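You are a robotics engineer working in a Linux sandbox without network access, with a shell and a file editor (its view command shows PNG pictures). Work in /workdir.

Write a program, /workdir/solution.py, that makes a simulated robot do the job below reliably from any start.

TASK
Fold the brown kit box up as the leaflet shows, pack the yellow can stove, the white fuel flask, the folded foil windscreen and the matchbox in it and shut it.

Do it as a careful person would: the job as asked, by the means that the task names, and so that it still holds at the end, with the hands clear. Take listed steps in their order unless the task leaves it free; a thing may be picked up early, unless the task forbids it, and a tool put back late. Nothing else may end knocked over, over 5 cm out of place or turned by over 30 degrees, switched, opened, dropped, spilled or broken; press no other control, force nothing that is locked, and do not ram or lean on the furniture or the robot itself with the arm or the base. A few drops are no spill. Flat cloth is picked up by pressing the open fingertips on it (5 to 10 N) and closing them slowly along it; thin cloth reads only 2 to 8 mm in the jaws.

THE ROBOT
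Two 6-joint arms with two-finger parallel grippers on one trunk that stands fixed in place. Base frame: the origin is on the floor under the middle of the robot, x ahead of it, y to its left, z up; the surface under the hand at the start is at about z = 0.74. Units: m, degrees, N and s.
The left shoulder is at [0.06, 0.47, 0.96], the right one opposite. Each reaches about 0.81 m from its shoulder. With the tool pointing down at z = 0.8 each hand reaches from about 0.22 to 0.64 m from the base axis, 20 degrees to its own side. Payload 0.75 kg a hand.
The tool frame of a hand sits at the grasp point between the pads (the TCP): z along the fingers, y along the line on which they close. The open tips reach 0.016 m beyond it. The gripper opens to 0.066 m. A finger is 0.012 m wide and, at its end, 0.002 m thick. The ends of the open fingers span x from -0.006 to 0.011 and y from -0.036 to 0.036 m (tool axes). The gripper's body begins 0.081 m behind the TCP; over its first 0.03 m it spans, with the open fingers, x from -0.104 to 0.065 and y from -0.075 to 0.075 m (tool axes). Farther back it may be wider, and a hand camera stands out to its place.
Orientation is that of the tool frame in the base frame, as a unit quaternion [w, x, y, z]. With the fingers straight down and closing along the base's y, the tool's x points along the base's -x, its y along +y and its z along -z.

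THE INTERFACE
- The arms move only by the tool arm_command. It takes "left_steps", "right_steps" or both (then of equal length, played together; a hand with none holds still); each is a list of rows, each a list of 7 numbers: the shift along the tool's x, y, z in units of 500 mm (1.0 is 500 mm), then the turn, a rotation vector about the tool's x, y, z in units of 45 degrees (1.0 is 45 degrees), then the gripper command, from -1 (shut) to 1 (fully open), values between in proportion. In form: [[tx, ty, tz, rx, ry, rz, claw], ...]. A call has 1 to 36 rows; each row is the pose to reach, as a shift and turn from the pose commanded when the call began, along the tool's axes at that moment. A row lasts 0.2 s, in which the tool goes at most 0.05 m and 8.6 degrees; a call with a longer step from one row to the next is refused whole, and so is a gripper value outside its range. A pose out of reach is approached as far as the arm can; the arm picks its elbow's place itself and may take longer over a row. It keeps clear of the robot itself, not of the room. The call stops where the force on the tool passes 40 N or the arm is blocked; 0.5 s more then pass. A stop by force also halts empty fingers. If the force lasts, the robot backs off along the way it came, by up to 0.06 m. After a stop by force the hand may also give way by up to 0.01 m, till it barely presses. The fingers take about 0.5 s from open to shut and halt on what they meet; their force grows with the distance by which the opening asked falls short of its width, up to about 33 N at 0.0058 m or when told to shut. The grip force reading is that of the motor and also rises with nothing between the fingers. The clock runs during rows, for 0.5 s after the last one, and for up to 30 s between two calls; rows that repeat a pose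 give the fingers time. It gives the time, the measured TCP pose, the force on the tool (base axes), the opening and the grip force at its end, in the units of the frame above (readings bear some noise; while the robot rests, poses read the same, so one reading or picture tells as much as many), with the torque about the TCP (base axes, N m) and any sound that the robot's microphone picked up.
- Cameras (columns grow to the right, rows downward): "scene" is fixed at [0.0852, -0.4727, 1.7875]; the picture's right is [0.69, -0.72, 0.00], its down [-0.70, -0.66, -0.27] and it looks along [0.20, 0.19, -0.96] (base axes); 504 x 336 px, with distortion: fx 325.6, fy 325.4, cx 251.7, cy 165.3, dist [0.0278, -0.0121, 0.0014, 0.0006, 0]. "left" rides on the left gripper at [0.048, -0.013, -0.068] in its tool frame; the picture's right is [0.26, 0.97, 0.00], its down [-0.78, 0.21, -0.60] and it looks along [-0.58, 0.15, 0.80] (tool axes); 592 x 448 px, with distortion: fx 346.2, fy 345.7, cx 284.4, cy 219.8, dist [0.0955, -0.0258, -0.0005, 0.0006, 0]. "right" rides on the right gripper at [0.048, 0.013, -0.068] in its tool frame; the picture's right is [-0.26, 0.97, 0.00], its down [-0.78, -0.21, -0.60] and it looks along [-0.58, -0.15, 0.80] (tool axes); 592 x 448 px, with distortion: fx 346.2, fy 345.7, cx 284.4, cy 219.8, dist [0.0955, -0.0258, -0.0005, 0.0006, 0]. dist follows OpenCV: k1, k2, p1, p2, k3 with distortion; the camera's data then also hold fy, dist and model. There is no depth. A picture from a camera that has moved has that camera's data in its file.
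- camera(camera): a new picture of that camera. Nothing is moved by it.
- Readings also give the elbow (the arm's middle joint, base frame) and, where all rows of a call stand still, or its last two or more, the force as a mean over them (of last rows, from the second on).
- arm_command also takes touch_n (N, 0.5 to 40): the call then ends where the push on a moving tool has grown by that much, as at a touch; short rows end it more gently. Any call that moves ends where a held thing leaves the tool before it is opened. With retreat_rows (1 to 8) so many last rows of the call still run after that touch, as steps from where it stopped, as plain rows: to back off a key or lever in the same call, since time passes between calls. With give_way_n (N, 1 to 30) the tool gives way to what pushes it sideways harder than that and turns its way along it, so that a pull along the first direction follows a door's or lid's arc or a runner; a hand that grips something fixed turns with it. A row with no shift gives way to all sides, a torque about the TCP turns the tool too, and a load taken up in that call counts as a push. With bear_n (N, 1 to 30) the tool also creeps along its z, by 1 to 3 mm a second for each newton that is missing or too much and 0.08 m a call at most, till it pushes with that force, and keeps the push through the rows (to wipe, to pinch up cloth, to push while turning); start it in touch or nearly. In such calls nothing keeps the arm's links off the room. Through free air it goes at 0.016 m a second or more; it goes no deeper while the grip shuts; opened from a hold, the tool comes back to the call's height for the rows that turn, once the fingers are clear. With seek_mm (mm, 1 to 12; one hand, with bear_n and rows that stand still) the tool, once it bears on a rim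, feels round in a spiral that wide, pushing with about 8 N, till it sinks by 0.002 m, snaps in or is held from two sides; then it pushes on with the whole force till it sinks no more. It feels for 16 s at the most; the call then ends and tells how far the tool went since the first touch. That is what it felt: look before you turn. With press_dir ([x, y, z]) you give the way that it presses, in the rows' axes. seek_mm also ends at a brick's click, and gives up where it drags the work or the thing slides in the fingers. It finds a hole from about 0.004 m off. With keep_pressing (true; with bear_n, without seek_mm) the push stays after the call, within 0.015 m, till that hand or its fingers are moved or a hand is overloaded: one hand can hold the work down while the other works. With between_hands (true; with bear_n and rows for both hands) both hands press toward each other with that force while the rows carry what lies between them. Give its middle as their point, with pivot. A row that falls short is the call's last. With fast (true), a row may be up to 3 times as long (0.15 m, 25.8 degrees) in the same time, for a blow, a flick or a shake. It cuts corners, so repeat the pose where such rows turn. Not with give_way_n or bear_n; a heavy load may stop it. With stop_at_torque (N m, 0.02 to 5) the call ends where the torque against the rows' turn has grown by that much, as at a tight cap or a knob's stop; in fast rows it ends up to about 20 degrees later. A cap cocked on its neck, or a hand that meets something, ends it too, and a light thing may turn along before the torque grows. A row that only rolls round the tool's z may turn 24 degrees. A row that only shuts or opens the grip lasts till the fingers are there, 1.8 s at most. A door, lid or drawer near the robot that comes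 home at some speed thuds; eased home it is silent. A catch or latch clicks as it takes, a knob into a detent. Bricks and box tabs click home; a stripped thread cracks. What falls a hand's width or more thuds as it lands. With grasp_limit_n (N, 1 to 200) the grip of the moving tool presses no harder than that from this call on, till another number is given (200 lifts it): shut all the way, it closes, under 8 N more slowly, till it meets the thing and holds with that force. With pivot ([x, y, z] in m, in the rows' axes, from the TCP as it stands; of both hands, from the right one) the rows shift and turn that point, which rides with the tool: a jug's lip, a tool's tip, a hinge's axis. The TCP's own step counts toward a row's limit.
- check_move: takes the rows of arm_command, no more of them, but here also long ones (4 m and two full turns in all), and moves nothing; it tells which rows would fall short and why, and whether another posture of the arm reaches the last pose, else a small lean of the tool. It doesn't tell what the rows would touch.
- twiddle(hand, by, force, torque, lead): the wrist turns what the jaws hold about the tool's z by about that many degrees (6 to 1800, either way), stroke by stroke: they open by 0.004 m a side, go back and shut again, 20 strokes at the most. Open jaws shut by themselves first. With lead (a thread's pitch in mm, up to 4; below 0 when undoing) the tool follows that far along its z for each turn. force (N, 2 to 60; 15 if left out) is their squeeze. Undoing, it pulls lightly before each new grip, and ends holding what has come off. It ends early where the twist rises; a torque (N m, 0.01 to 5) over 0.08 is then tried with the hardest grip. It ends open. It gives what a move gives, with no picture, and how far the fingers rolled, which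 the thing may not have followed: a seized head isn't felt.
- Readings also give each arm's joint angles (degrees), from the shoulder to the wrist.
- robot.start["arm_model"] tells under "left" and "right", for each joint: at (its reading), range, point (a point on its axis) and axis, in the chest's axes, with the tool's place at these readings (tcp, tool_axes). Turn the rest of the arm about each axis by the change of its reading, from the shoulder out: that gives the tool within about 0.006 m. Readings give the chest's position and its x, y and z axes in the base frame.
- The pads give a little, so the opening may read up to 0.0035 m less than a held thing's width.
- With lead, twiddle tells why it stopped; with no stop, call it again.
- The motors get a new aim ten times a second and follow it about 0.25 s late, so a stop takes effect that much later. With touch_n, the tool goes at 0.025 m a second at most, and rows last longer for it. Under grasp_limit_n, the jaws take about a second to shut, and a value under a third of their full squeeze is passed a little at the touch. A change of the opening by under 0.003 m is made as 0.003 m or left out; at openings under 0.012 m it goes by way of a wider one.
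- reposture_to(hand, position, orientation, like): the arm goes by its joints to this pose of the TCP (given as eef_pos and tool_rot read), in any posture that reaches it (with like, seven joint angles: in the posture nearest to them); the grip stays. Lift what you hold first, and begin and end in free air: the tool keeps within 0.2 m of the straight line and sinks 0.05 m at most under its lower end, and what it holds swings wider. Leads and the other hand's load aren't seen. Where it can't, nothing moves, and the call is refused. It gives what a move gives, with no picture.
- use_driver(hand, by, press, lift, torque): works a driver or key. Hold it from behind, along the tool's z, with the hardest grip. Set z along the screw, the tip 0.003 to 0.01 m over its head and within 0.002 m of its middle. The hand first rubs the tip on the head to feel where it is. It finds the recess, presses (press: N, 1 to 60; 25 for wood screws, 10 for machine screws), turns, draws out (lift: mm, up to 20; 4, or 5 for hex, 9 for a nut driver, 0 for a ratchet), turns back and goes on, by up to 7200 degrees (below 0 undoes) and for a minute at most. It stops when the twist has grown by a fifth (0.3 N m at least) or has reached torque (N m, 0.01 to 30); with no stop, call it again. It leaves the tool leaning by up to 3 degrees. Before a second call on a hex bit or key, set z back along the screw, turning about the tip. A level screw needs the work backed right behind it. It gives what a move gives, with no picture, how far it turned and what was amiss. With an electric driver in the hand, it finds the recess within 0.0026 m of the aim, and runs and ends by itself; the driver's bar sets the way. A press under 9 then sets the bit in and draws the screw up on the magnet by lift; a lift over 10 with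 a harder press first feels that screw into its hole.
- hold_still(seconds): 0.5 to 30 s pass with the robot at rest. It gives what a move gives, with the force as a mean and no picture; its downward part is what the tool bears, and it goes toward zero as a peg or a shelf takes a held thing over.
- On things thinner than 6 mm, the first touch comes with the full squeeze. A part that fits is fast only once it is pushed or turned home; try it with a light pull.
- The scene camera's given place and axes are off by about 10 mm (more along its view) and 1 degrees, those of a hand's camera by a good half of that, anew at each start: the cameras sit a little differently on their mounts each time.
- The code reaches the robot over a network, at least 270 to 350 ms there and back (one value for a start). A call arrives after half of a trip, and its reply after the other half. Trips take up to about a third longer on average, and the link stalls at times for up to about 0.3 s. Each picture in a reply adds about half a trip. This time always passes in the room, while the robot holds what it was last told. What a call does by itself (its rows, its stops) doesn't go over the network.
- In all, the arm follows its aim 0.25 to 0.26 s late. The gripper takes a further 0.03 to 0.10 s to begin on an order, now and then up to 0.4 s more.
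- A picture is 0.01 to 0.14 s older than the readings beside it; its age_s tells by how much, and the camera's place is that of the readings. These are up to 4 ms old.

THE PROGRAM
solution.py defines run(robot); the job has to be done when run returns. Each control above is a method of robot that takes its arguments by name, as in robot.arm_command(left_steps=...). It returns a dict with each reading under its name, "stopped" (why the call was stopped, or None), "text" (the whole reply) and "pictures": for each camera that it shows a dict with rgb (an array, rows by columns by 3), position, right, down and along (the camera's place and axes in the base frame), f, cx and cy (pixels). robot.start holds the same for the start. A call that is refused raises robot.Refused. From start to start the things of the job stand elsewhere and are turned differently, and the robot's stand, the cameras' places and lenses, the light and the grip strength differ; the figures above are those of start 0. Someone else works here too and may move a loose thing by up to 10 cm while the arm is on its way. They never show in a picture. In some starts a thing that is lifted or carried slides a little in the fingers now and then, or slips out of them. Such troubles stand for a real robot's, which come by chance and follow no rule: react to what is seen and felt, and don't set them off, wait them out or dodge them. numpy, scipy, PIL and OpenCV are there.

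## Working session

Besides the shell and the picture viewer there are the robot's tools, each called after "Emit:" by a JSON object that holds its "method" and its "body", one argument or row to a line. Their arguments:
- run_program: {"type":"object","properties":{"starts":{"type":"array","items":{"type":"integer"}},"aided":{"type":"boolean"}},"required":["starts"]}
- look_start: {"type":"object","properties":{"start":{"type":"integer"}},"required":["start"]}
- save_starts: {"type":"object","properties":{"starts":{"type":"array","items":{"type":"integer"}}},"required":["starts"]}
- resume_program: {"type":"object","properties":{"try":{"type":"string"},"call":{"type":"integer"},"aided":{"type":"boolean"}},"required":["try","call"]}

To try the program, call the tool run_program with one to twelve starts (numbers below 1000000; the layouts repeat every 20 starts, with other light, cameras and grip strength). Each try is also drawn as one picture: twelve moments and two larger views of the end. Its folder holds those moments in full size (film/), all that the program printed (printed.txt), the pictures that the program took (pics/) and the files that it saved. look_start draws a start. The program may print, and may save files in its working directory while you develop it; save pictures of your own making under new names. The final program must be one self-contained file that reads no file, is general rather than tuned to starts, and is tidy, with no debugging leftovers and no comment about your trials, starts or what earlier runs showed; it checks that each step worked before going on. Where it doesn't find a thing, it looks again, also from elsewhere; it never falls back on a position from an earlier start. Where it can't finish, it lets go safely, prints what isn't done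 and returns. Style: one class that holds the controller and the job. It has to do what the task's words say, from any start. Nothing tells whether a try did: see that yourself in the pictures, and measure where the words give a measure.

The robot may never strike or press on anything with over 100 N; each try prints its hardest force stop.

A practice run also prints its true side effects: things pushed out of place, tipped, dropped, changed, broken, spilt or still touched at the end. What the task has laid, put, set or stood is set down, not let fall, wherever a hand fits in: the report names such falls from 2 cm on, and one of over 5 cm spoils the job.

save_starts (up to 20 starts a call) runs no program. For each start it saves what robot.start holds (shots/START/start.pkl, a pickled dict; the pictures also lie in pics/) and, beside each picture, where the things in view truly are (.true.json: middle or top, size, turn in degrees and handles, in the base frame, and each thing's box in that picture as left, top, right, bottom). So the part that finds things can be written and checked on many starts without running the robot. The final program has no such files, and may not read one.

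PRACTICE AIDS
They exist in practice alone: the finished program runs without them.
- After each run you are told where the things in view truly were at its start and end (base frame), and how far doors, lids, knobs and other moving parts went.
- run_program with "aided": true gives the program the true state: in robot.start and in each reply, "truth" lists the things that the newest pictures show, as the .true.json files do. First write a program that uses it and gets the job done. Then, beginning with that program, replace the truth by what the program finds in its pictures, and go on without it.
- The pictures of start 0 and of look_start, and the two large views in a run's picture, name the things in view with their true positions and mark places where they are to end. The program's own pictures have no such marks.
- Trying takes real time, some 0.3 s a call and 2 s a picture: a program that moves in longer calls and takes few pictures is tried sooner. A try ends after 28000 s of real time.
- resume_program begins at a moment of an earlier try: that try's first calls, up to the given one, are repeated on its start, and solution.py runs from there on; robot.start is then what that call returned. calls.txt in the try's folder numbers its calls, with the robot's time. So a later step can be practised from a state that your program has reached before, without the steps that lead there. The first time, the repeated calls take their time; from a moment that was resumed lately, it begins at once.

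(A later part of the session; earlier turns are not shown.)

```bash
cd /workdir && cat src/p1_motion.py
```

```text
class Trouble(Exception):
    """A step did not work."""


class KitBoxPacker:
    def __init__(self, robot):
        self.robot = robot
        self.reply = robot.start
        self.random = np.random.default_rng(0)
        self.state, self.spread = np.zeros(FOLDS.stop), np.zeros((FOLDS.stop, FOLDS.stop))
        self.state[PLACE] = WALL_PLACE
        self.mount, self.card_tone, self.fingers_seen = {}, {}, set()
        self.board, self.goods, self.mislaid = (np.array([.44, .1, TABLE]), 0), {}, False
        self.command, self.target, self.lag, self.trim, self.push, self.opening = {}, {}, {}, {}, {}, {}
        self.clicks, self.folded, self.locked = 0, set(), {}
        self.adrift = set(HANDS)                         # hands whose commanded pose is known only roughly
        for hand in HANDS:
            self.resync(hand)
            self.opening[hand] = OPEN
            (p, axes), picture = self.read_pose(hand), robot.start['pictures'][hand]
            turn = Rotation.from_matrix(np.array([picture['right'], picture['down'], picture['along']]).T).as_matrix()
            self.mount[hand] = (picture['position'] - p) @ axes, axes.T @ turn
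            self.doubt(ARM[hand], ARM_SPREAD)

    @property
    def offset(self):
        """The true joint angles less their readings."""
        return {hand: self.state[ARM[hand]][:6] for hand in HANDS}

    @property
    def origin(self):
        return np.array([*self.state[PLACE][:2], TABLE])

    @property
    def axes(self):
        return rot(Z, self.state[PLACE][2])

    # ------------------------------------------------------------------ motion
    def read_pose(self, hand):
        w, x, y, z = self.reply[hand + '_tool_rot']
        return np.array(self.reply[hand + '_eef_pos']), Rotation.from_quat([x, y, z, w]).as_matrix()

    def read_joints(self, hand):
        coarse = np.delete(self.reply[hand + '_joint angles'], 2) * MIRROR[hand]
        return inverse(hand, self.read_pose(hand)[0], forward(hand, coarse)[1], coarse)

    def pose(self, hand):
        """Where the tool truly is."""
        return forward(hand, self.read_joints(hand) + self.offset[hand])

    def aim(self, hand):
        """Where the tool was last sent."""
        return forward(hand, self.target[hand] + self.offset[hand])

    def above_aim(self, hand):
        return self.pose(hand)[0][2] - self.aim(hand)[0][2]

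    def resync(self, hand):
        self.command[hand] = self.read_pose(hand)
        self.target[hand] = self.read_joints(hand)
        self.lag[hand], self.trim[hand], self.push[hand] = np.zeros(6), np.zeros(6), np.zeros(3)

    def recover(self, hands):
        """After a stop the robot holds the hands about where they are."""
        for hand in hands:
            self.resync(hand)
            self.adrift.add(hand)

    def reposture(self, hand, q):
        """Go to a posture by the robot's own joint move, which also fixes the commanded pose."""
        p, axes = forward(hand, q)
        x, y, z, w = Rotation.from_matrix(axes).as_quat()
        self.reply = self.robot.reposture_to(hand=hand, position=list(p), orientation=[w, x, y, z],
                                             like=list(np.insert(q * MIRROR[hand], 2, 0)))
        self.resync(hand)
        self.command[hand] = p, axes
        self.adrift.discard(hand)

    def line(self, hand, way, step, turn):
        """Rows (joints, opening, push) through the poses of way; None keeps a value."""
        (p0, r0), q = self.aim(hand), self.target[hand] + self.offset[hand]
        opening, push0, rows = self.opening[hand], self.push[hand], []
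        for point in way:
            p, r, wide, push = (*point, None, None, None)[:4]
            p, r = p0 if p is None else np.asarray(p, float), r0 if r is None else r
            opening = opening if wide is None else wide
            push = push0 if push is None else np.asarray(push, float)
            v = to_rotvec(r0.T @ r)
            n = int(max(np.linalg.norm(p - p0) / step, np.degrees(np.linalg.norm(v)) / turn,
                        np.linalg.norm(push - push0) / 4)) + 1
            for s in np.arange(1, n + 1) / n:
                q = inverse(hand, p0 + s * (p - p0), r0 @ from_rotvec(s * v), q)
                rows.append((q - self.offset[hand], opening, push0 + s * (push - push0)))
            p0, r0, push0 = p, r, push
        return rows

    def commanded(self, hand, q, push):
        """The pose to command so that the joints come to rest at q and the tips push as asked."""
        self.lag[hand] = np.clip(self.lag[hand] + 4 * (q - self.target[hand]), -FRICTION, FRICTION)
        self.target[hand], self.push[hand] = q, push
        p, axes, points, joint_axes = links(hand, q)
        torque = (joint_axes * np.cross(p + axes[:, 2] * TIP - points, push)).sum(1)
        return forward(hand, q + self.lag[hand] + self.trim[hand] - gravity_sag(hand, q) + torque / STIFFNESS)

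    def play(self, rows, carrying=False, **options):
        """Send rows (a list for each hand); returns why the robot stopped early, or None.
        Card that slips in the fingers is no reason to stop, unless something is being carried."""
        count = max(map(len, rows.values()))
        queue = {}
        for hand, own in rows.items():
            if min(joint_margin(q) for q, _, _ in own) < -4:
                raise Trouble(f'a move is beyond the reach of the {hand} arm')
            own = own + own[-1:] * (count - len(own))
            queue[hand] = [(*self.commanded(hand, q, push), wide) for q, wide, push in own]
        queue = self.subdivide(queue)
        while next(iter(queue.values())):
            steps = {}
            for hand, poses in queue.items():
                p0, r0 = self.command[hand]
                steps[hand] = [[*(r0.T @ (p - p0) / .5), *np.degrees(to_rotvec(r0.T @ r)) / 45,
                                float(np.clip(2 * wide / OPEN - 1, -1, 1))] for p, r, wide in poses[:36]]
            n = min(next((i for i, row in enumerate(own) if np.linalg.norm(row[3:6]) > 3.6), 36)
                    for own in steps.values())
            self.note(self.robot.arm_command(**{h + '_steps': own[:n] for h, own in steps.items()}, **options))
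            stopped = self.reply['stopped']
            slipped = stopped and not carrying and re.search(r'row (\d+).*left the tool', stopped)
            n = int(slipped[1]) if slipped else n
            for hand, poses in queue.items():
                *self.command[hand], self.opening[hand] = poses[:n][-1]
                del poses[:n]
            if slipped:
                left = 1 + len(next(iter(queue.values())))
                for hand in HANDS:
                    queue[hand] = ([(*self.command[hand], self.opening[hand])] * left + queue.get(hand, []))[-left:]
                    self.command[hand] = self.read_pose(hand)
                    self.adrift.add(hand)
                queue = self.subdivide(queue)
            elif stopped or any('out of reach' in key for key in self.reply):
                self.recover(HANDS if stopped else queue)
                return stopped or 'out of reach'
        return None

    def subdivide(self, queue):
        """Split the rows that are longer than the robot takes."""
        out = {hand: [] for hand in queue}
        before = {hand: self.command[hand] for hand in queue}
        for row in zip(*queue.values()):
            steps = {hand: (p - before[hand][0], to_rotvec(before[hand][1].T @ r), wide)
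                     for hand, (p, r, wide) in zip(queue, row)}
            n = 1 + int(max(max(np.linalg.norm(d) / .048, np.linalg.norm(v) / .146) for d, v, _ in steps.values()))
            for hand, (d, v, wide) in steps.items():
                p0, r0 = before[hand]
                out[hand] += [(p0 + d * s, r0 @ from_rotvec(v * s), wide) for s in np.arange(1, n + 1) / n]
                before[hand] = out[hand][-1][:2]
        return out

    def move(self, hand, *way, step=.02, turn=6, rest=0, **options):
        rows = self.line(hand, way, step, turn)
        return self.play({hand: rows + rows[-1:] * rest}, **options)

    def swing(self, hand, p, axes, opening=None):
        """Go to a pose along a straight line in joint space."""
        q0, q1 = self.target[hand], inverse(hand, np.asarray(p, float), axes) - self.offset[hand]
        p0 = forward(hand, q0)[0]
        n = 1 + int(max(np.abs(q1 - q0).max() / 7, np.linalg.norm(p - p0) / .04))
        wide, self.trim[hand] = self.opening[hand] if opening is None else opening, np.zeros(6)
        stopped = self.play({hand: [(q0 + (q1 - q0) * s, wide, np.zeros(3)) for s in np.arange(1, n + 1) / n]})
        if hand in self.adrift:
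            self.reposture(hand, q1)
        return stopped

    def rise(self, hand, height=CARRY):
        p = self.aim(hand)[0]
        if p[2] < height - .01:
            self.move(hand, ([*p[:2], height],), step=.025)

    def park(self, hand):
        if np.linalg.norm(self.aim(hand)[0] - PARK[hand]) > .02:
            self.rise(hand)
            self.swing(hand, PARK[hand], DOWN, OPEN)

    def settle(self, hand, tolerance=.001, tries=3):
        """In free air, work off what the tool is left off its aim by the joints' friction."""
        for _ in range(tries):
            miss = self.target[hand] - self.read_joints(hand)
            if np.linalg.norm(self.aim(hand)[0] - self.pose(hand)[0]) < tolerance:
                break
            off = np.abs(miss) > .04
            turned = off & (miss * self.lag[hand] < 0)
            self.trim[hand] += np.where(off & ~turned, miss, 0)
            self.lag[hand] = np.where(off, np.sign(miss) * FRICTION, self.lag[hand])
            self.move(hand, (None,), rest=1)

    def wait(self, seconds):
        self.note(self.robot.hold_still(seconds=seconds))
        if self.reply['stopped']:
            self.recover(HANDS)
        return self.reply['stopped']

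    def note(self, reply):
        self.reply = reply
        self.clicks += str(reply.get('heard')).count('click')
```

```bash
cd /workdir && cat src/p2_vision.py src/p3_goods.py
```

```text
    # ------------------------------------------------------------------ seeing the box
    def camera(self, picture, state):
        """Where the camera truly is, and its axes."""
        if 'hand' not in picture:
            return picture['camera']
        arm, play = state[ARM[picture['hand']]], state[PLAY]
        p, axes = forward(picture['hand'], picture['joints'] + arm[:6])
        place, turn = self.mount[picture['hand']]
        return p + axes @ (place + arm[6:9]) + play[:3], from_rotvec(np.radians(play[3:])) @ axes @ from_rotvec(np.radians(arm[9:])) @ turn

    def finger_pixels(self, picture, state, points):
        """Pixels of points that are given in tool axes."""
        arm = state[ARM[picture['hand']]]
        place, turn = self.mount[picture['hand']]
        return project(picture, (place + arm[6:9], from_rotvec(np.radians(arm[9:])) @ turn), points)

    def develop(self, picture, name):
        """Add to a picture its tones, the joints at which it was taken and what the fingers leave free of it."""
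        axes = Rotation.from_matrix(np.array([picture['right'], picture['down'], picture['along']]).T).as_matrix()
        picture = dict(picture, tones=tones(picture['rgb']), camera=(np.array(picture['position']), axes))
        if name in HANDS:
            place, turn = self.mount[name]
            axes = axes @ turn.T
            picture.update(hand=name, joints=inverse(name, picture['position'] - axes @ place, axes, self.read_joints(name)))
        self.mask_fingers(picture, name in self.fingers_seen)
        return picture

    def mask_fingers(self, picture, fingers):
        free = np.pad(np.ones(np.array(picture['rgb'].shape[:2]) - 6, np.float32), 3)
        for side in (1, -1) if fingers else ():
            a, b, c, d = self.finger_pixels(picture, self.state, FINGER * [1, side, 1])
            outline = np.int32([b + 9 * (a - b), b, c, c + 9 * (d - c)])
            cv2.fillPoly(free, [outline], 0)
            cv2.polylines(free, [outline], True, 0, 13)
        picture['free'] = free

    def box_edges(self, picture, state, skip, reach):
        """The edges that the box shows in this state: a function that gives their pixels in any state,
        and their normals, kinds, widths and panels."""
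        frames, camera = panel_frames(state), self.camera(picture, state)
        turns, angle = frames[0][MARK_PANEL], state[FOLDS][MARK_PANEL]
        points = (turns @ MARK_PLACE[..., None])[..., 0] + frames[1][MARK_PANEL]
        distance = np.linalg.norm(camera[0] - points, axis=1)
        view = ((camera[0] - points)[:, None] @ turns)[:, 0] / distance[:, None]
        out = np.cross(MARK_ALONG, Z)
        facing, above = (view * out).sum(1), view[:, 2]
        width = np.where(MARK_CREASE, 1.6 * np.abs(above), facing) / np.hypot(facing, above) * CARD * picture['f'] / distance
        kind = np.where(MARK_CREASE, 2 * (angle < 35), width > .8).astype(int)
        bend = np.radians(angle.clip(0, 120))[:, None]
        inside = np.minimum(above, (view * (Z * np.cos(bend) - out * np.sin(bend))).sum(1))
        valley, ridge = (inside > .1) & ~np.isin(MARK_PANEL, family('wall top')), (inside < -.1) & (angle > 40)
        corner = (Z - out * np.tan(bend / 2)) * np.where(ridge[:, None], -np.cos(bend / 2), 1)
        local = MARK_PLACE + np.where(MARK_CREASE[:, None], corner, np.outer(np.sign(above) * (kind != 1), Z)) * CARD / 2
        points = (turns @ local[..., None])[..., 0] + frames[1][MARK_PANEL]
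        pixels = project(picture, camera, points)
        along = project(picture, camera, points + (turns @ MARK_ALONG[..., None])[..., 0] * .001) - pixels
        size = np.array(picture['rgb'].shape[1::-1])
        use = ((np.abs(pixels - size / 2) < size / 2 + reach).all(1) & ~np.isin(MARK_PANEL, skip)
               & (np.linalg.norm(along, axis=1) > .25) & (~MARK_CREASE | valley | ridge))
        use[use] = ~hidden(points[use], MARK_PANEL[use], frames, camera[0])
        local, panel = local[use], MARK_PANEL[use]

        def pixels_in(state):
            turns, shifts = panel_frames(state)
            return project(picture, self.camera(picture, state), (turns[panel] @ local[..., None])[..., 0] + shifts[panel])

        return pixels_in, unit_rows(along[use])[:, ::-1] * [1, -1], kind[use], width[use], panel

    def finger_edges(self, picture, state):
        """As box_edges, for the ends of the fingers."""
        a, b, c, d = FINGER
        ends = [(a, b, np.linspace(.6, .96, 16)), (b, c, np.linspace(.2, .8, 12)), (c, d, np.linspace(.04, .4, 16))]
        points, along = [np.array([v * [1, side, 1] for side in (1, -1) for v in column]) for column in
                         zip(*[(p + (q - p) * s, q - p) for p, q, shares in ends for s in shares])]
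        along = self.finger_pixels(picture, state, points + along * .01) - self.finger_pixels(picture, state, points)
        outward = unit_rows(along)[:, ::-1] * [1, -1] * np.sign(points[:, 1:2])
        none = np.zeros(len(points), int)
        return lambda s, shift=0: self.finger_pixels(picture, s, points - shift), outward, none, none, none

    def fit(self, picture, edges, state, reach):
        """Move the state so that the edges fall on those of the picture, up to reach pixels away.
        Returns the state, its covariance and, for each edge point, how well it is borne out (nan if covered)."""
        pixels_in, normals, kinds, widths, _ = edges
        prior, spread = self.state, self.spread
        if len(normals) < 10:
            return state.copy(), spread, np.full(len(normals), np.nan)
        pixels, sigma = pixels_in(state), np.sqrt(np.diag(spread))
        slopes = np.array([((pixels_in(state + nudge * 1e-3) - pixels) * normals).sum(1) * 1e3 / s if s else np.zeros(len(pixels))
                           for nudge, s in zip(np.diag(sigma), sigma)]).T
        values, vectors = np.linalg.eigh(spread / np.outer(sigma + 1e-12, sigma + 1e-12))
        root = sigma[:, None] * vectors * np.sqrt(values.clip(0))
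        effect, base = slopes @ root, slopes @ (prior - state)
        where, weight, free = edge_peaks(picture, pixels, normals, kinds, widths, reach)
        rows = np.arange(len(pixels))
        gram = effect.T @ effect / len(pixels)
        guess = np.linalg.solve(np.eye(len(gram)) + gram * 400, -effect.T @ base / len(pixels) * 400)
        if reach > 8:
            crowd = guess[None]
            for blur in np.geomspace(reach / 2.5, 1.5, 8):
                clutter = (weight.sum(1, keepdims=True) + .8) / (free.sum(1, keepdims=True) + 40)
                odds = np.where(free, np.log(.3 + .7 * gaussian_filter1d(weight, max(blur / 2.5, 1), axis=1) / clutter), 0)
                odds = np.pad(odds, ((0, 0), (1, 1)))
                scatter = np.linalg.cholesky(np.linalg.inv(np.eye(len(guess)) + 6 * gram / blur ** 2))
                crowd = np.vstack([crowd, crowd[self.random.integers(len(crowd), size=1200)]
                                   + self.random.normal(size=(1200, len(guess))) @ scatter.T * .8])
                index = (crowd @ effect.T + base + reach + 1.5).clip(0, 2 * reach + 2).astype(int)
                crowd = crowd[np.argsort((crowd ** 2).sum(1) / 2 - .2 * odds[rows, index].sum(1))[:20]]
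            guess = crowd[0]
        for blur in np.geomspace(3, .8, 8):
            odds = edge_odds(where, weight, free, base + effect @ guess, blur)
            share = odds / (odds.sum(1, keepdims=True) + .3)
            trust = .2 / blur ** 2
            information = np.eye(len(guess)) + effect.T @ (effect * share.sum(1)[:, None]) * trust
            guess = np.linalg.solve(information, effect.T @ (share * (where - base[:, None])).sum(1) * trust)
        index = (base + effect @ guess + reach + .5).clip(0, 2 * reach).astype(int)
        return (prior + root @ guess, root @ np.linalg.inv(information) @ root.T,
                np.where(free[rows, index], share.sum(1), np.nan))

    def scan(self, picture, state, name, skip):
        """The angle of a panel at which the picture fits best."""
        i, scores = FOLDS.start + NAMES.index(name), {}
        sigma = np.sqrt(self.spread[i, i])
        for angle in np.arange(max(state[i] - 3 * sigma, 0), min(state[i] + 3 * sigma, 108), 2.5):
            trial = state.copy()
            trial[i] = angle
            pixels_in, normals, kinds, widths, _ = self.box_edges(picture, trial, skip, 0)
            where, weight, free = edge_peaks(picture, pixels_in(trial), normals, kinds, widths, 4)
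            odds = edge_odds(where, weight, free, np.zeros(len(where)), 1.5).sum(1)
            scores[angle] = .2 * np.log(.3 + odds)[free[:, 4]].sum() - ((angle - state[i]) / sigma) ** 2 / 2
        return max(scores, key=scores.get)

    def doubt(self, part, sigma):
        """Make part of the state less certain by sigma."""
        index = np.arange(len(self.state))[part]
        self.spread[index, index] += np.square(sigma)

    def forget(self, part, value, sigma):
        self.state[part] = value
        self.spread[part], self.spread[:, part] = 0, 0
        self.doubt(part, sigma)

    def see_fingers(self, picture):
        """Learn from the fingertips how the camera sits."""
        pixels_in, outward = self.finger_edges(picture, self.state)[:2]
        shifts = np.mgrid[-10:11, -10:11, -10:11].reshape(3, -1).T * .0018
        pixels = pixels_in(self.state, shifts[:, None])[:, ::3]
        outside, inside = [sample(picture['tones'], pixels + outward[::3] * away) for away in (6, -6)]
        state = self.state.copy()
        state[ARM[picture['hand']]][6:9] += shifts[np.tanh((outside - inside) @ [2, 2, 2]).sum(1).argmax()]
        for reach in (8, 5):
            state, spread, support = self.fit(picture, self.finger_edges(picture, state), state, reach)
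        if np.nanmean(support) > .6:
            self.state, self.spread = state, spread
            self.fingers_seen.add(picture['hand'])
            self.mask_fingers(picture, True)

    def track(self, picture, state, reaches):
        """Update the state by a picture, beginning at a guess; returns how well the picture bears the box out."""
        self.forget(PLAY, 0, PLAY_SPREAD)
        vague = self.vague()
        for reach in reaches:
            edges = self.box_edges(picture, state, sum(map(family, vague), []), reach)
            state = self.fit(picture, edges, state, reach)[0]
        for i, name in enumerate(vague):
            state[FOLDS][NAMES.index(name)] = self.scan(picture, state, name, sum(map(family, vague[i + 1:]), []))
        for reach in (6, 4):
            edges = self.box_edges(picture, state, [], 0)
            state, spread, support = self.fit(picture, edges, state, reach)
        self.support = support; self.edges = edges; self.trial = state
        self.state, self.spread, seen = state, spread, ~np.isnan(support)
        for name in vague:
            own = support[seen & np.isin(edges[4], family(name)) & (edges[2] < 2)]
            if own.sum() < max(6, .5 * len(own)):
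                self.unsettle(name)
        return support[seen].sum() / max(seen.sum(), 45)

    def vague(self):
        return [name for name, variance in zip(NAMES, np.diag(self.spread)[FOLDS]) if variance > 100]

    def unsettle(self, *names, sigma=30):
        """These panels may stand at any angle now."""
        self.expect({name: self.angle(name) for name in names}, sigma)

    def expect(self, angles, sigma):
        """These panels should stand at about these angles now."""
        for name, angle in angles.items():
            self.forget(FOLDS.start + NAMES.index(name), angle, sigma)

    def angle(self, name):
        return self.state[FOLDS][NAMES.index(name)]

    def top_view(self, picture, corner, shape, cell, height):
        """The picture's tones on a level plane (rows along x), and where they are known."""
        grid = np.dstack([*np.mgrid[:shape[0], :shape[1]] * cell, np.zeros(shape)]) + [*corner, height]
        pixels = project(picture, self.camera(picture, self.state), grid)
        return sample(picture['tones'], pixels), sample(picture['free'], pixels) > .99

    def find_box(self, picture, cell=.004):
        """Search the table for the box's shape in the card's redness; returns the state that has it there."""
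        corner = np.array([.05, -.9])
        view, known = self.top_view(picture, corner, (170, 270), cell, TABLE + CARD)
        red = view[..., 1] - np.median(view[40:130, ..., 1][known[40:130]])
        known = np.float32(cv2.erode(np.uint8(known & (np.abs(red) < .13)), np.ones((3, 3))))
        red = (red - cv2.GaussianBlur(red * known, (0, 0), 12) / (cv2.GaussianBlur(known, (0, 0), 12) + 1e-6)) * known
        eye, state, best = self.camera(picture, self.state)[0], self.state.copy(), []
        for yaw in range(-60, 61, 2):
            state[PLACE.start + 2], shape = yaw, np.zeros((221, 221), np.float32)
            for outline, turn, shift in zip(OUTLINES, *panel_frames(state)):
                rays = outline @ turn.T + shift - eye
                shadow = (eye + rays * (TABLE + CARD - eye[2]) / rays[:, 2:])[:, :2] - state[PLACE][:2]
                cv2.fillPoly(shape, [np.int32((shadow[:, ::-1] / cell + 110) * 16)], 1, shift=4)
            kernel = cv2.GaussianBlur(shape, (0, 0), 1.5) - cv2.GaussianBlur(shape, (0, 0), 8)
            score = cv2.filter2D(red.clip(-.04, .04), -1, kernel, borderType=cv2.BORDER_CONSTANT)[40:140, 70:220]
            best.append((score.max(), *(np.unravel_index(score.argmax(), score.shape) + np.array([40, 70])) * cell + corner, yaw))
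        state[PLACE] = max(best)[1:]
        return state

    def view_pose(self, hand, point, distance, bearing=0, lean=0):
        """The tool pose from which the camera sees the point just short of the fingertips."""
        axes, place = rot(Z, bearing) @ rot(Y, -lean) @ DOWN, self.mount[hand][0]
        return point - axes @ (place + unit([-.4, -9 * place[1], .91]) * distance), axes

    def can_view(self, hand, *view):
        p, axes = self.view_pose(hand, *view)
        q = inverse(hand, p, axes)
        return joint_margin(q) > 6 and q[4] > 15 and p[0] > .24 and p[1] > -.79

    def near_view(self, hand, point, aside, nearest):
        """A view of the point, turned so far aside from the arm's direction, as nearly from that distance as can be."""
        x, y, _ = point - SHOULDER[hand]
        options = [(point, distance, np.degrees(np.arctan2(y, x)) + aside, lean)
                   for distance in np.arange(nearest, .6, .04) for lean in (0, 10, 20, 30, -20)]
        return next((view for view in options if self.can_view(hand, *view)), None)

    def snap(self, name):
        if name in HANDS and self.reply[name + '_width'] < OPEN - .002:
            self.move(name, (None, None, OPEN), rest=3)
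        return self.develop(self.robot.camera(camera=name)['pictures'][name], name)

    def look(self, hand, *view):
        self.rise(hand)
        self.swing(hand, *self.view_pose(hand, *view), OPEN)
        return self.snap(hand)

    def follow(self, picture, least=.78):
        """Search a picture for the box, ever farther from where it was; returns whether it fits at least that well."""
        state, spread = self.state, self.spread
        best = least, state, spread
        for doubt, reaches in ((0, (28, 10)), (.02, (48, 24, 10)), (.05, (40, 24, 10))):
            self.state, self.spread = state.copy(), spread.copy()
            self.doubt(PLACE, [doubt, doubt, 400 * doubt])
            score = self.track(picture, self.find_box(picture) if doubt > .03 else self.state, reaches)
            if score > best[0]:
                best = score + .015, self.state, self.spread
            if score > .85:
                break
        _, self.state, self.spread = best
        if self.state is not state and picture['hand'] not in self.card_tone:
            view, known = self.top_view(picture, self.origin[:2] - .06, (30, 30), .004, TABLE + CARD)
            if known.mean() > .3:
                self.card_tone[picture['hand']] = np.median(view[known], 0)[1:]
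        return self.state is not state

    def locate(self, focus=(0, 0), distance=.3, bearing=0):
        """Look at the box till its place and all its angles are known."""
        self.doubt(PLACE, [.008, .008, 2.5])
        sigma = np.where(self.state[FOLDS] > 8, 3, .5) * (np.arange(len(NAMES)) > 0)
        self.doubt(FOLDS, sigma * (np.diag(self.spread)[FOLDS] < sigma ** 2))
        self.expect(self.locked, .7)
        found = False
        for share, farther, turn in ((1, 0, bearing), (.6, .04, bearing / 2 + 30), (.5, .04, -60), (.4, .1, 70), (.4, .1, 0)):
            view = self.at(*np.multiply(focus, share), 0), distance + farther, turn
            if self.can_view('right', *view):
                found = self.follow(self.look('right', *view)) or found
                if found and not self.vague():
                    return
        if not found:
            self.state[PLACE] = self.find_box(self.snap('scene'))[PLACE]
            if not self.follow(self.look('right', np.maximum(self.at(0, -.05, 0), [.4, -1, 0]), .42)):
                raise Trouble('the box is not to be seen')
        self.unsettle(*self.vague(), sigma=8)

    def calibrate(self):
        """Find the flat blank, and learn from views of it how far the joints and the cameras are off."""
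        self.park('left')
        self.park('right')
        self.forget(PLACE, self.find_box(self.snap('scene'))[PLACE], [.025, .025, 2.5])
        for point in [self.at(.03, -.06, 0)] + [(.42, y, TABLE) for y in (-.38, -.23, -.53)]:
            picture = self.look('right', np.maximum(point, [.4, -1, 0]), .45)
            self.see_fingers(picture)
            if self.follow(picture):
                break
        else:
            raise Trouble('the box is not to be seen')
        for spot, *view in (((0, 0), .3, 0, 0), ((0, .08), .24, 70, 0), ((0, .05), .28, 100, 20), ((0, 0), .26, 135, -15),
                            ((0, .1), .2, -40, -10), ((0, -.1), .28, -100, 20), ((0, -.27), .24, -70, 0), ((0, -.25), .28, 0, -20)):
            if self.can_view('right', self.at(*spot, 0), *view):
                self.follow(self.look('right', self.at(*spot, 0), *view))
        self.park('right')
        self.calibrate_left(((0, .4), (-35, .3), (35, .3), (0, .2)))
        self.park('left')

    def calibrate_left(self, views):
        """Look at the front of the box with the left hand."""
        for view in filter(None, [self.near_view('left', self.at(0, .1, 0), *view) for view in views]):
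            picture = self.look('left', *view)
            if 'left' not in self.fingers_seen:
                self.see_fingers(picture)
            self.follow(picture, .75)
        if 'left' not in self.card_tone:
            raise Trouble('the left hand does not see the box')

    # ------------------------------------------------------------------ seeing the goods
    def mosaic(self, pictures, colour, corner, size, cell, level):
        """A map of a colour on a level plane, from all the pictures that show it."""
        total, count = .003, .01
        for picture in pictures:
            view, known = self.top_view(picture, corner, (size, size), cell, level)
            view -= [np.percentile(picture['tones'][::4, ::4, 0], 85), *self.card_tone[picture['hand']]]
            total, count = total + colour_map(colour, *np.moveaxis(view, -1, 0)) * known, count + known
        return np.float32(total / count)

    def match(self, pictures, name, foot, radius, cell, yaws, taken=()):
        """Search round a foot point for a thing's coloured parts, away from the places that are taken;
        returns the best score, foot point and yaw."""
        parts = LOOKS[name]
        half, n = int((max(np.linalg.norm(part[1], axis=1).max() for part in parts) + .025) / cell), int(radius / cell)
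        level = foot[2] + parts[-1][3]
        maps = [self.mosaic(pictures, part[0], foot[:2] - (half + n) * cell, 2 * (half + n) + 1, cell, level) for part in parts]
        feet = foot + np.dstack([*np.mgrid[-n:n + 1, -n:n + 1] * cell, np.zeros((2 * n + 1, 2 * n + 1))])
        free = np.all([np.linalg.norm(feet - place, axis=2) > .04 for place in taken], 0)
        eye, best = np.mean([self.camera(picture, self.state)[0] for picture in pictures], 0), (0, foot, 0)
        rim = cv2.getStructuringElement(cv2.MORPH_ELLIPSE, (2 * int(.003 / cell) + 5,) * 2)
        for yaw in yaws:
            label = np.zeros((2 * half + 1, 2 * half + 1), np.uint8)
            for i, (_, outline, *heights) in enumerate(parts, 1):
                rays = np.vstack([outline @ rot(Z, yaw).T + foot + Z * height for height in heights]) - eye
                shadow = (eye + rays * (level - eye[2]) / rays[:, 2:] - foot)[:, 1::-1] / cell + half
                cv2.fillConvexPoly(label, cv2.convexHull(np.int32(shadow * 16)), i, shift=4)
            score = free
            for i, colour in enumerate(maps, 1):
                inside = np.float32(label == i)
                around = cv2.dilate(inside, rim) - inside
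                contrast = cv2.filter2D(colour, -1, inside / max(inside.sum(), 1) - .8 * around / max(around.sum(), 1))
                score = score * (.05 + contrast[half:-half, half:-half].clip(0)) ** (1 / len(parts))
            if score.max() > best[0]:
                best = score.max(), feet[np.unravel_index(score.argmax(), score.shape)], yaw
        return best

    def ground(self, point):
        """The point on whatever lies under it: the box's floor, the board or the table."""
        if np.abs((point - self.origin) @ self.axes)[:2].max() < .0965:
            return np.array([*point[:2], TABLE + CARD])
        return np.array([*point[:2], TABLE + BOARD[2] * (self.off_board(point) < 0)])

    def off_board(self, point):
        """How far a point is outside the board's outline, or inside (below 0)."""
        foot, yaw = self.board
        return (np.abs((point - foot) @ rot(Z, yaw))[:2] - np.array(BOARD[:2]) / 2).max()

    def find_good(self, pictures, name, point, radius, taken=()):
        """The score, foot point and yaw of the good's best match within the radius."""
        turns = {'stove': 1, 'flask': 360}.get(name, 180)
        _, foot, yaw = self.match(pictures, name, self.ground(point), radius, .002, range(0, turns, 10), taken)
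        return self.match(pictures, name, self.ground(foot), .02 if turns == 1 else .008, .0008, range(yaw - 8, yaw + 9, 2)[:turns])

    def survey(self):
        """Find the goods, wherever they lie: in the box or on the table."""
        self.park('left')
        self.locate()
        handled, self.goods, self.mislaid = bool(self.goods), {}, False
        if handled:
            self.collect('right', [(self.origin, .26, bearing) for bearing in (90, 0)], self.origin, .075)
        for views in SURVEYS:
            views = [(np.array([x, y, TABLE]), .42, *angles) for x, y, *angles in views]
            self.collect('left', views, np.array([.45, .08, TABLE]), .28)
        for point in np.array([[.4, y, TABLE] for y in (-.2, -.4, -.6)]):
            self.collect('right', [(point, .4, bearing) for bearing in (0, 70)], point, .2)
        for name in GOODS:
            if name not in self.goods:
                raise Trouble(f'the {name} is not to be seen')

    def collect(self, hand, views, point, radius):
        """Search these views for the goods not yet found; a doubtful match is looked at from nearer."""
        missing = [name for name in GOODS if name not in self.goods]
        if not missing:
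            return
        self.park(OTHER[hand])
        pictures = [self.look(hand, *view) for view in views if self.can_view(hand, *view)]
        if hand == 'left':
            score, *board = self.match(pictures, 'board', np.array([.44, .1, TABLE]), .22, .005, range(0, 180, 4))
            self.board = board if score > .55 else self.board
        for name in missing:
            taken = [foot for foot, _ in self.goods.values()]
            for _ in range(3):
                score, foot, yaw = self.find_good(pictures, name, point, radius, taken)
                self.sayg(name, score, foot, yaw)
                view = self.near_view(hand, foot, 0, .24)
                if score < .22:
                    break
                if score < .5 and view:
                    score, foot, yaw = self.find_good([self.look(hand, *view)], name, foot, .03, taken)
                    self.sayg(name, score, foot, yaw)
                if score > .42:
                    self.goods[name] = foot, yaw
                    break
                taken.append(foot)

    def spot(self, hand, name):
        """Look for the good under the hand; returns whether it is there."""
        foot, yaw = self.goods[name]
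        others = [self.goods[other][0] for other in self.goods if other != name]
        score, foot, new_yaw = self.find_good([self.snap(hand)], name, foot, .04, others)
        self.sayg(name, score, foot, new_yaw)
        if score > .35:
            self.goods[name] = foot, yaw if name == 'stove' else yaw + (new_yaw - yaw + 90) % 180 - 90
        return score > .35
```

```bash
cd /workdir && cat src/p4_fold.py src/p5_front.py
```

```text
    # ------------------------------------------------------------------ folding
    def at(self, x, y, z):
        """A point of the box, z above the table."""
        return self.origin + self.axes @ [x, y, z]

    def best_turn(self, poses):
        """Of the two ways to turn the hand about its fingers, the one that suits the joints through poses."""
        options = []
        for flip in (np.eye(3), rot(Z, 180)):
            q, margin = None, np.inf
            for p, r in poses:
                q = inverse('right', p, r @ flip, q)
                margin = min(margin, joint_margin(q))
            roll = inverse('right', poses[0][0], poses[0][1] @ flip)[5] - self.target['right'][5]
            options.append((min(margin, 25) - abs(roll) / 50, flip))
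        return max(options, key=lambda option: option[0])[1]

    def go_over(self, p, axes, opening, height=.12):
        """Bring the right hand over a place, clear of the box on its way."""
        self.rise('right', TABLE + height)
        self.swing('right', [*p[:2], max(p[2], TABLE + height)], axes, opening)

    def bear(self, force):
        """With the tips down, push till about that force is felt."""
        for _ in range(3):
            miss = force - self.reply['right_contact_force'][2]
            if abs(miss) < 3:
                break
            push = np.clip(.7 * miss - self.push['right'][2], 6, force + 5)
            self.move('right', (None, None, None, -Z * push), rest=1)

    def press(self, p, axes, force):
        """Set the tips down and bear on them; returns how much higher than aimed they came to rest."""
        self.move('right', (p + Z * .004, axes))
        self.move('right', (p, axes, None, -Z * 4), step=.003, rest=1)
        rise = self.pose('right')[0][2] - p[2]
        self.move('right', (p + Z * rise, axes, None, -Z * force * .6), rest=1)
        self.bear(force)
        return self.pose('right')[0][2] - p[2]

    def place_box(self, place, tolerances, *view):
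        """Look at the box and move it till its floor and its lid are within their tolerances of the place."""
        spots = np.array([[0, 0, CARD + TIP], [0, -.25, CARD + TIP]])
        for attempt in range(8):
            self.locate(*view)
            shifts = np.array([[*place[:2], TABLE] + rot(Z, place[2]) @ spot - self.at(*spot) for spot in spots])
            misses = np.linalg.norm(shifts, axis=1)
            if (misses < np.multiply(tolerances, 1 + attempt // 4)).all():
                return
            if self.angle('far side') > 80 and 'far side' in self.folded:
                self.shift_box(place)
            else:
                i = int(misses[1] > misses[0] + .005)
                self.drag_box(spots[i], shifts[i], (spots[i] - spots[1 - i])[1])
        raise Trouble('the box does not slide to where it can be worked on')

    def drag_box(self, spot, shift, lever):
        """Drag the blank by pressing on a spot that lies so far ahead of the one about which it should turn.
        The tips slide a little on the card, so they go farther than the shift."""
        p = self.at(*spot)
        turn = np.degrees(np.arcsin(np.clip(-shift @ self.axes[:, 0] / lever, -.6, .6)))
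        axes = DOWN @ self.best_turn([(p, DOWN)])
        self.go_over(p, axes, 0)
        goal = p + shift / .82 + Z * self.press(p, axes, 15)
        self.move('right', (goal, rot(Z, turn) @ axes), step=.012, turn=3, rest=1)
        miss = (goal - self.pose('right')[0]) * [1, 1, 0]
        if np.linalg.norm(miss) > .006:
            self.move('right', (self.aim('right')[0] + miss,), step=.006, rest=1)
        self.say('slid')
        yaw = self.state[PLACE][2] + turn * .4
        self.state[PLACE] = *(p + .78 * (self.pose('right')[0] - p) - rot(Z, yaw) @ spot)[:2], yaw
        self.doubt(PLACE, np.array([.2, .2, 70]) * np.linalg.norm(shift))
        self.move('right', (self.pose('right')[0], None, None, np.zeros(3)), (goal + Z * .1,))

    def shift_box(self, place):
        """Slide the box by its far wall."""
        spot, r = np.array([.098, -.02, .034 + TIP]), tool_frame(-Z, X)
        p, goal, axes = self.at(*spot), [*place[:2], TABLE] + rot(Z, place[2]) @ spot, rot(Z, place[2])
        r = r @ self.best_turn([(p, self.axes @ r), (goal, axes @ r)])
        self.go_over(p, self.axes @ r, .03)
        self.move('right', (p + Z * .03,), (p, self.axes @ r))
        self.move('right', (None, None, 0), grasp_limit_n=20, rest=2)
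        self.move('right', (None, None, None, -Z * 3), (goal, axes @ r), step=.012, turn=3, rest=1)
        self.move('right', (None, None, .03, np.zeros(3)), (None,), (None,), (goal + Z * .07,))
        self.say('shifted')
        self.forget(PLACE, place, [.004, .004, 3])

    def tip_pose(self, point, tilt, off):
        """The tool across the crease in work, leaning inward by tilt, with the spot that lies
        so far outward of the middle between its tips at the point."""
        lean = rot(np.cross(self.outward, Z), tilt)
        return point + lean @ (Z * TIP - self.outward * off), lean @ tool_frame(-Z, self.outward) @ self.turn

    def tip_now(self, off):
        p, axes = self.pose('right')
        return p + axes[:, 2] * TIP + axes[:, 1] * np.sign(axes[:, 1] @ self.outward) * off

    def catch_flat(self, edge, wide):
        """Bring the outer tip against the edge of a flat panel and the inner one down on the card;
        returns the tilt at which both bear."""
        about, tilt = np.cross(self.outward, Z), -6
        spot = edge + self.outward * .006
        self.move('right', (*self.tip_pose(spot + Z * .01, tilt, wide / 2), wide))
        self.move('right', (*self.tip_pose(spot, tilt, wide / 2), None, -Z * 3), step=.003, rest=1)
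        spot = edge - self.outward * .005 + Z * (self.tip_now(wide / 2) - edge)[2]
        for lift in (.0005, .0015, .0025):
            self.move('right', (*self.tip_pose(spot + Z * lift, tilt, wide / 2), None, np.zeros(3)), step=.004, rest=1)
            if (self.tip_now(wide / 2) - spot) @ self.outward < .003:
                break
        self.tips('pushed')
        spot[:2] = self.tip_now(wide / 2)[:2]
        self.move('right', (*self.tip_pose(spot, tilt, wide / 2), None, -Z * 14), rest=1)
        self.tips('pressed')
        first = self.reply['right_wrist_torque'] @ about
        while tilt < 1 and first - self.reply['right_wrist_torque'] @ about < .45:
            tilt += .5
            self.move('right', self.tip_pose(spot, tilt, wide / 2), rest=1)
        self.bear(PIN)
        self.tips(f'level {tilt}')
        self.pin = spot - rot(about, tilt) @ self.outward * wide
        return tilt

    def catch_raised(self, edge, wide):
        """Bring the outer finger against the edge of a raised panel and the inner tip down on the card."""
        spot = edge + Z * (CARD + .003)
        self.move('right', (*self.tip_pose(spot + self.outward * .007, 0, wide / 2), wide))
        self.move('right', self.tip_pose(spot - self.outward * .002, 0, wide / 2), step=.004)
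        self.pin = edge + Z * CARD - self.outward * (wide + .002)
        self.pin[2] += self.press(*self.tip_pose(self.pin, 0, -wide / 2), PIN)
        self.tips('pressed')
        return 0

    def unpin(self, height):
        self.move('right', (*self.tip_pose(self.pin + Z * .005, 0, -OPEN / 2), OPEN, np.zeros(3)),
                  *[self.tip_pose(self.pin + Z * up + self.outward * .004, 0, -OPEN / 2) for up in (.01, height)])

    def stroke(self, hinge, length, angle, goal, flat):
        """Pin the card inside the crease, catch the panel's edge and swing it up toward the goal angle;
        returns False if the edge slips off the finger before the card takes a set."""
        def span(degrees, tilt):
            """The opening at which the outer finger meets the panel."""
            a, t = np.radians([degrees, tilt])
            if degrees - tilt < 90:
                return inside * np.cos(t) + length * np.cos(a - t) + CARD / 2 * np.sin(a - t)
            return (inside * np.sin(a) + CARD * (.5 - .5 * np.cos(a))) / np.sin(a - t)

        inside = 0
        reach = max(span(min(angle, 90), 0), .004)
        inside = .006 if flat else max(min(OPEN - .002 - reach, .82 * length), .003)
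        wide, edge = reach + inside, hinge + self.outward * reach
        self.turn = np.eye(3)
        self.turn = self.best_turn([self.tip_pose(edge, t, 0) for t in range(0, MAX_TILT + 1, 6)])
        self.go_over(*self.tip_pose(edge + self.outward * .007, 0, wide / 2), wide)
        tilt = self.catch_flat(edge, wide) if flat else self.catch_raised(edge, wide)
        for _ in range(3):
            self.move('right', (*self.tip_pose(self.pin, tilt, .0005 - wide / 2), wide - .006), grasp_limit_n=GRIP, rest=3)
            if self.reply['right_finger_force'] > 3 or inside < .007 or angle > 40:
                break
            inside, wide = inside - .005, wide - .005
        if angle < 40:
            inside = max(inside + np.clip(self.reply['right_width'] + .001 - wide, -.005, 0), .003)
        wide = reach + inside
        self.tips('closed')
        way = [(0, t, wide) for t in np.arange(tilt + .5, .5, .5)] if flat else []
        steepest = min(MAX_TILT, np.degrees(np.arcsin(min(.55 * length / inside, 1))))
        goal = min(goal, 90 + steepest + np.degrees(np.arcsin(min((inside * np.cos(np.radians(steepest)) - CARD) / length, 1))))
        up_the_finger = length * np.sin(np.radians(angle))
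        for degrees in np.linspace(angle, goal, int((goal - angle) / 5) + 2)[1:]:
            x, z = inside + length * np.cos(np.radians(degrees)), length * np.sin(np.radians(degrees))
            rolling = np.degrees(np.arctan2(z, x) - np.arcsin(min(up_the_finger / np.hypot(x, z), 1)))
            if rolling > steepest and degrees - steepest < 45:
                break
            tilt = min(max(tilt, rolling if degrees - tilt < 52 else 0, degrees - 65), steepest)
            way.append((degrees, tilt, span(degrees, tilt)))
        push = -self.push['right'][2]
        for part in np.array_split(way, (len(way) + 3) // 4):
            rows = []
            for angle, tilt, wide in part:
                firm = np.interp(angle - tilt, [40, 60], [1, 0])
                pin = self.pin + self.outward * DRAG * tilt * firm + Z * .0025 * np.sin(np.radians(max(tilt, 0)))
                rows.append((*self.tip_pose(pin, tilt, .0005 - wide / 2), wide - .004 - .004 * firm, -Z * push * (.7 + .3 * firm)))
            self.move('right', *rows, turn=2 if flat else 4, rest=1, grasp_limit_n=GRIP if angle < 110 else 20)
            self.say(f' to {angle:.0f} tilt {tilt:.0f} w {wide*1e3:.0f}')
            if (flat or angle < 38) and self.reply['right_finger_force'] < 1.5:
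                self.move('right', (self.pose('right')[0] + Z * .06, None, None, np.zeros(3)))
                return angle >= 38
            push = np.clip(push + .6 * (PIN * (.7 + .3 * firm) - self.reply['right_contact_force'][2]), 8, 27)
        self.wait(8 if angle > 90 else 4)
        wide = self.reply['right_width']
        self.move('right', (None, None, None, -Z * 8),
                  *[(*self.tip_pose(self.pin, tilt * (1 - s), -w / 2), w, -Z * 6)
                             for s, w in zip(np.linspace(0, 1, 12), np.linspace(wide, OPEN, 12))][1:], turn=4)
        self.unpin(.1)
        self.say(' released')
        return True

    def fold_up(self, name, place, crease, outward, length, rest, goal, lead=0):
        """Fold the panel of that length up from the crease, stroke by stroke, till it rests at about that angle."""
        view = (crease[0], crease[1] * .75) if outward[0] else (0, crease[1] + min(outward[1], 0) * .05), .3, -90 * outward[0]
        slipped = False
        for _ in range(16):
            tolerance = .012 if outward[0] < 0 and self.angle(name) < 7 else .03
            self.place_box(place, (.05, tolerance) if PANELS[name][0] == 'lid' else (tolerance, .045), *view)
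            angle = 0 if slipped and self.angle(name) < 24 else max(self.angle(name), 0)
            if angle > rest:
                return self.folded.add(name)
            rest -= 1.5 * (angle > rest - 15)
            self.outward = self.axes @ outward
            slipped = not self.stroke(self.at(*crease, 0), length, angle + lead, goal, angle < 7 and not lead) and not lead
            self.expect({name: 3 if slipped else min(angle * 1.6 + 14, rest + 2)}, 20)
            self.state[PLACE] -= self.outward * .007 * (not slipped)
        raise Trouble(f'the {name} does not stay up')

    def fold_ear(self, side, end):
        """Take an ear by its faces and turn it in, well past square; bearing on it keeps the box from turning along."""
        wall = 'far' if side > 0 else 'near'
        name = wall + (' front ear' if end > 0 else ' back ear')

        def pose(degrees, height=.027):
            r = self.axes @ lean @ rot(Z, side * end * degrees)
            return hinge + r @ [0, end * .035, height + TIP], r @ tool_frame(-Z, X) @ turn

        for _ in range(4):
            self.place_box(WALL_PLACE, (.035, .05), (side * .03 + .02, end * .08))
            start = self.angle(name)
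            if start > 72:
                return
            lean = rot(Y, side * (90 - self.angle(wall + ' side')))
            hinge, turn = self.at(side * .0965, end * .0935, CARD / 2), np.eye(3)
            turn = self.best_turn([pose(a) for a in np.linspace(start, 145, 9)])
            self.go_over(*pose(start, .08), .04)
            self.move('right', pose(start, .08), pose(start))
            self.move('right', (None, None, 0), grasp_limit_n=20, rest=2)
            self.move('right', (None, None, None, -Z * 6), *[pose(a) for a in np.linspace(start, 145, 19)], turn=8, rest=1)
            self.say(' ear folded')
            self.wait(8)
            self.move('right', *[pose(a) for a in np.linspace(145, 90, 8)], (None, None, None, np.zeros(3)), turn=8)
            self.move('right', (None, None, .03), rest=1)
            self.move('right', pose(90, .08))
            self.say(' ear released')
            self.expect({name: 82}, 30)
        raise Trouble('an ear does not stay folded in')

    # ------------------------------------------------------------------ the rolled front wall
    def stand_front(self):
        """Pin the floor and push the front wall upright."""
        self.outward = self.axes[:, 1]
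        start = self.angle('front wall')
        reach = .0595 * np.cos(np.radians(start)) + CARD / 2 * np.sin(np.radians(start))
        inside = min(OPEN - .001 - reach, .038)
        edge = self.at(FORK, .0965 + reach, 0)
        self.turn = np.eye(3)
        self.turn = self.best_turn([self.tip_pose(edge, t, 0) for t in range(-20, 36, 5)])
        self.go_over(*self.tip_pose(edge + self.outward * .007, 0, (reach + inside) / 2), reach + inside)
        self.catch_raised(edge, reach + inside)

        def row(tilt):
            a, t = np.radians([np.interp(tilt, [0, 30], [start, 91]), tilt])
            wide = min(inside * np.cos(t) + .0595 * np.cos(a - t) + CARD / 2 * (1 - np.sin(t)), OPEN)
            return *self.tip_pose(self.pin + Z * .0025 * np.sin(t), tilt, .0005 - wide / 2), wide - .004, -Z * 18

        self.move('right', *[row(t) for t in range(0, 31, 2)], turn=3, rest=2, grasp_limit_n=8)
        self.move('right', (None, None, self.reply['right_width']), rest=1)
        self.pic('scene', 'right'); self.say('stood')

    def thumb_pose(self, up, y=.0945, back=0):
        """The left hand's shut fingers laid slantwise across the top of the front wall, or drawn back from there."""
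        point = self.at(-.062, y, .0595 + up)
        home = unit((SHOULDER['left'] - point) * [1, 1, 0])
        r = tool_frame(-rot(np.cross(Z, home), 49 - 150 * back) @ Z, np.cross(home, Z))
        r = r @ rot(Z, 180) if r[2, 0] > 0 else r
        return point + home * back - r @ [.012, 0, TIP - .021], r

    def fork(self, tilt, depth, wide):
        """The right hand's outer finger against the upright front wall, its tip that far below the top."""
        t = np.radians(max(tilt, 0))
        return *self.tip_pose(self.at(FORK, .097 + depth * np.sin(t), .061 - depth * np.cos(t)), tilt, wide / 2), wide

    def roll_front(self):
        """The left hand bears on the upright front wall while the right one folds the inner wall down;
        returns whether both walls are between its fingers."""
        self.swing('left', *self.thumb_pose(.07, back=.1), 0)
        self.stand_front()
        self.move('left', self.thumb_pose(.03))
        self.settle('left')
        self.move('left', self.thumb_pose(0), step=.006, rest=1)
        self.pic('scene', 'left'); self.say('thumb on', 'left')
        self.move('left', (None, None, None, -Z * 16), rest=1)
        self.pic('scene', 'left'); self.say('thumb 10', 'left')
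        wide = self.reply['right_width']
        depth = (self.at(FORK, .097, .061) - self.tip_now(wide / 2)) @ -self.pose('right')[1][:, 2]
        self.move('right', (*self.fork(28, depth - .002, wide), np.zeros(3)),
                  *[self.fork(t, depth - .002, w) for t, w in zip(np.linspace(26, 14, 7), np.linspace(wide, OPEN, 7))], rest=1)
        self.pic('scene', 'right'); self.say(f'unpinned {depth*1e3:.0f}')
        self.move('right', *[self.fork(t, np.interp(t, [-20, 14], [.014, depth - .002]), OPEN) for t in np.linspace(10, -20, 8)],
                  *[self.fork(-20, .014, w) for w in np.linspace(OPEN, .046, 6)], rest=1)
        self.pic('scene', 'right'); self.say('over')

        def swept(dip):
            a, tilt = np.radians(dip), np.interp(dip, [0, 45], [-20, 0])
            across = .039 * np.cos(a) + np.interp(dip, [30, 90], [.002, .006])
            return self.fork(tilt, .039 * np.sin(a) - across * np.tan(np.radians(tilt)), across / np.cos(np.radians(tilt)))

        if self.above_aim('left') < -.009:
            return False
        for part, limit in zip(np.array_split(np.arange(0, 91, 5), 3), (.008, .017, .019)):
            stopped = self.move('right', *map(swept, part), step=.008, rest=1, grasp_limit_n=20)
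            self.pic('scene', 'right'); self.say(f'swept {part[-1]}')
            if stopped or self.above_aim('right') > limit:
                return False
        self.move('right', (None, None, 0), rest=3)
        self.say('squeezed'); self.say('', 'left')
        return .005 < self.reply['right_width'] < .026

    def latch_front(self):
        """With the inner wall squeezed to the front wall, press it down till both tabs click."""
        self.move('left', (*self.thumb_pose(-.004, .0895), None, -Z * 25), rest=2)
        self.say('thumb 25', 'left')
        for down, grip in ((8, 12), (12, 12), (16, 12), (20, 20), (20, 5), (20, 30), (24, 12), (24, 5), (24, 20)):
            push = np.clip(34 - self.reply['left_contact_force'][2], 0, 7) - self.push['left'][2]
            stopped = (self.move('left', (None, None, None, -Z * min(push, 52)), rest=1)
                       or self.move('right', (None, None, 0, -Z * down), rest=1, grasp_limit_n=grip) or self.wait(3))
            self.say(f'thumb {push:.0f}', 'left'); self.say()
            if stopped or self.clicks >= 2:
                break

    def leave_front(self):
        self.move('right', (None, None, None, np.zeros(3)))
        self.move('left', (None, None, None, np.zeros(3)), self.thumb_pose(.03), self.thumb_pose(.07, back=.1))
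        self.move('right', (None, None, .03), rest=2)
        self.move('right', (self.aim('right')[0] + Z * .09,))
        self.park('left')
        self.pic('scene', 'right'); self.say('latched?')

    def press_front(self):
        """Press the wall top level."""
        self.locked = {'far side': 89, 'near side': 89, 'far front ear': 89.5, 'near front ear': 89.5,
                       'front wall': 89.5, 'wall top': 83, 'inner wall': 96}
        self.locate((0, .03))
        p, r = self.at(0, .0915, .056 + TIP), self.axes @ tool_frame(-Z, X)
        r = r @ self.best_turn([(p, r)])
        p -= r[:, 0] * .0025
        self.go_over(p, r, 0)
        self.press(p, r, 30)
        self.say('pressed')
        self.wait(12)
        self.say('held')
        self.move('right', (None, None, None, np.zeros(3)), (p + Z * .1,))
        self.pic('right'); self.say('off')

    def fold_front(self):
        self.fold_up('inner wall', WALL_PLACE, (0, .156), Y, .05, 90, 178)
        self.fold_up('front wall', WALL_PLACE, (0, .0965), Y, .0595, 42, 102, lead=2)
        for attempt in range(8):
            self.place_box(MEETING_PLACE, (.009, .018), (0, .09))
            self.park('right')
            if attempt % 3 == 0:
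                self.calibrate_left(((-25, .22), (10, .2)))
            self.clicks = 0
            if self.roll_front():
                self.latch_front()
            self.leave_front()
            if self.clicks >= 2:
                return self.press_front()
            self.expect({'front wall': 55, 'wall top': 25}, 7)
            self.expect({'inner wall': 85}, 15)
        raise Trouble('the tabs of the front wall are not in their slots')
```

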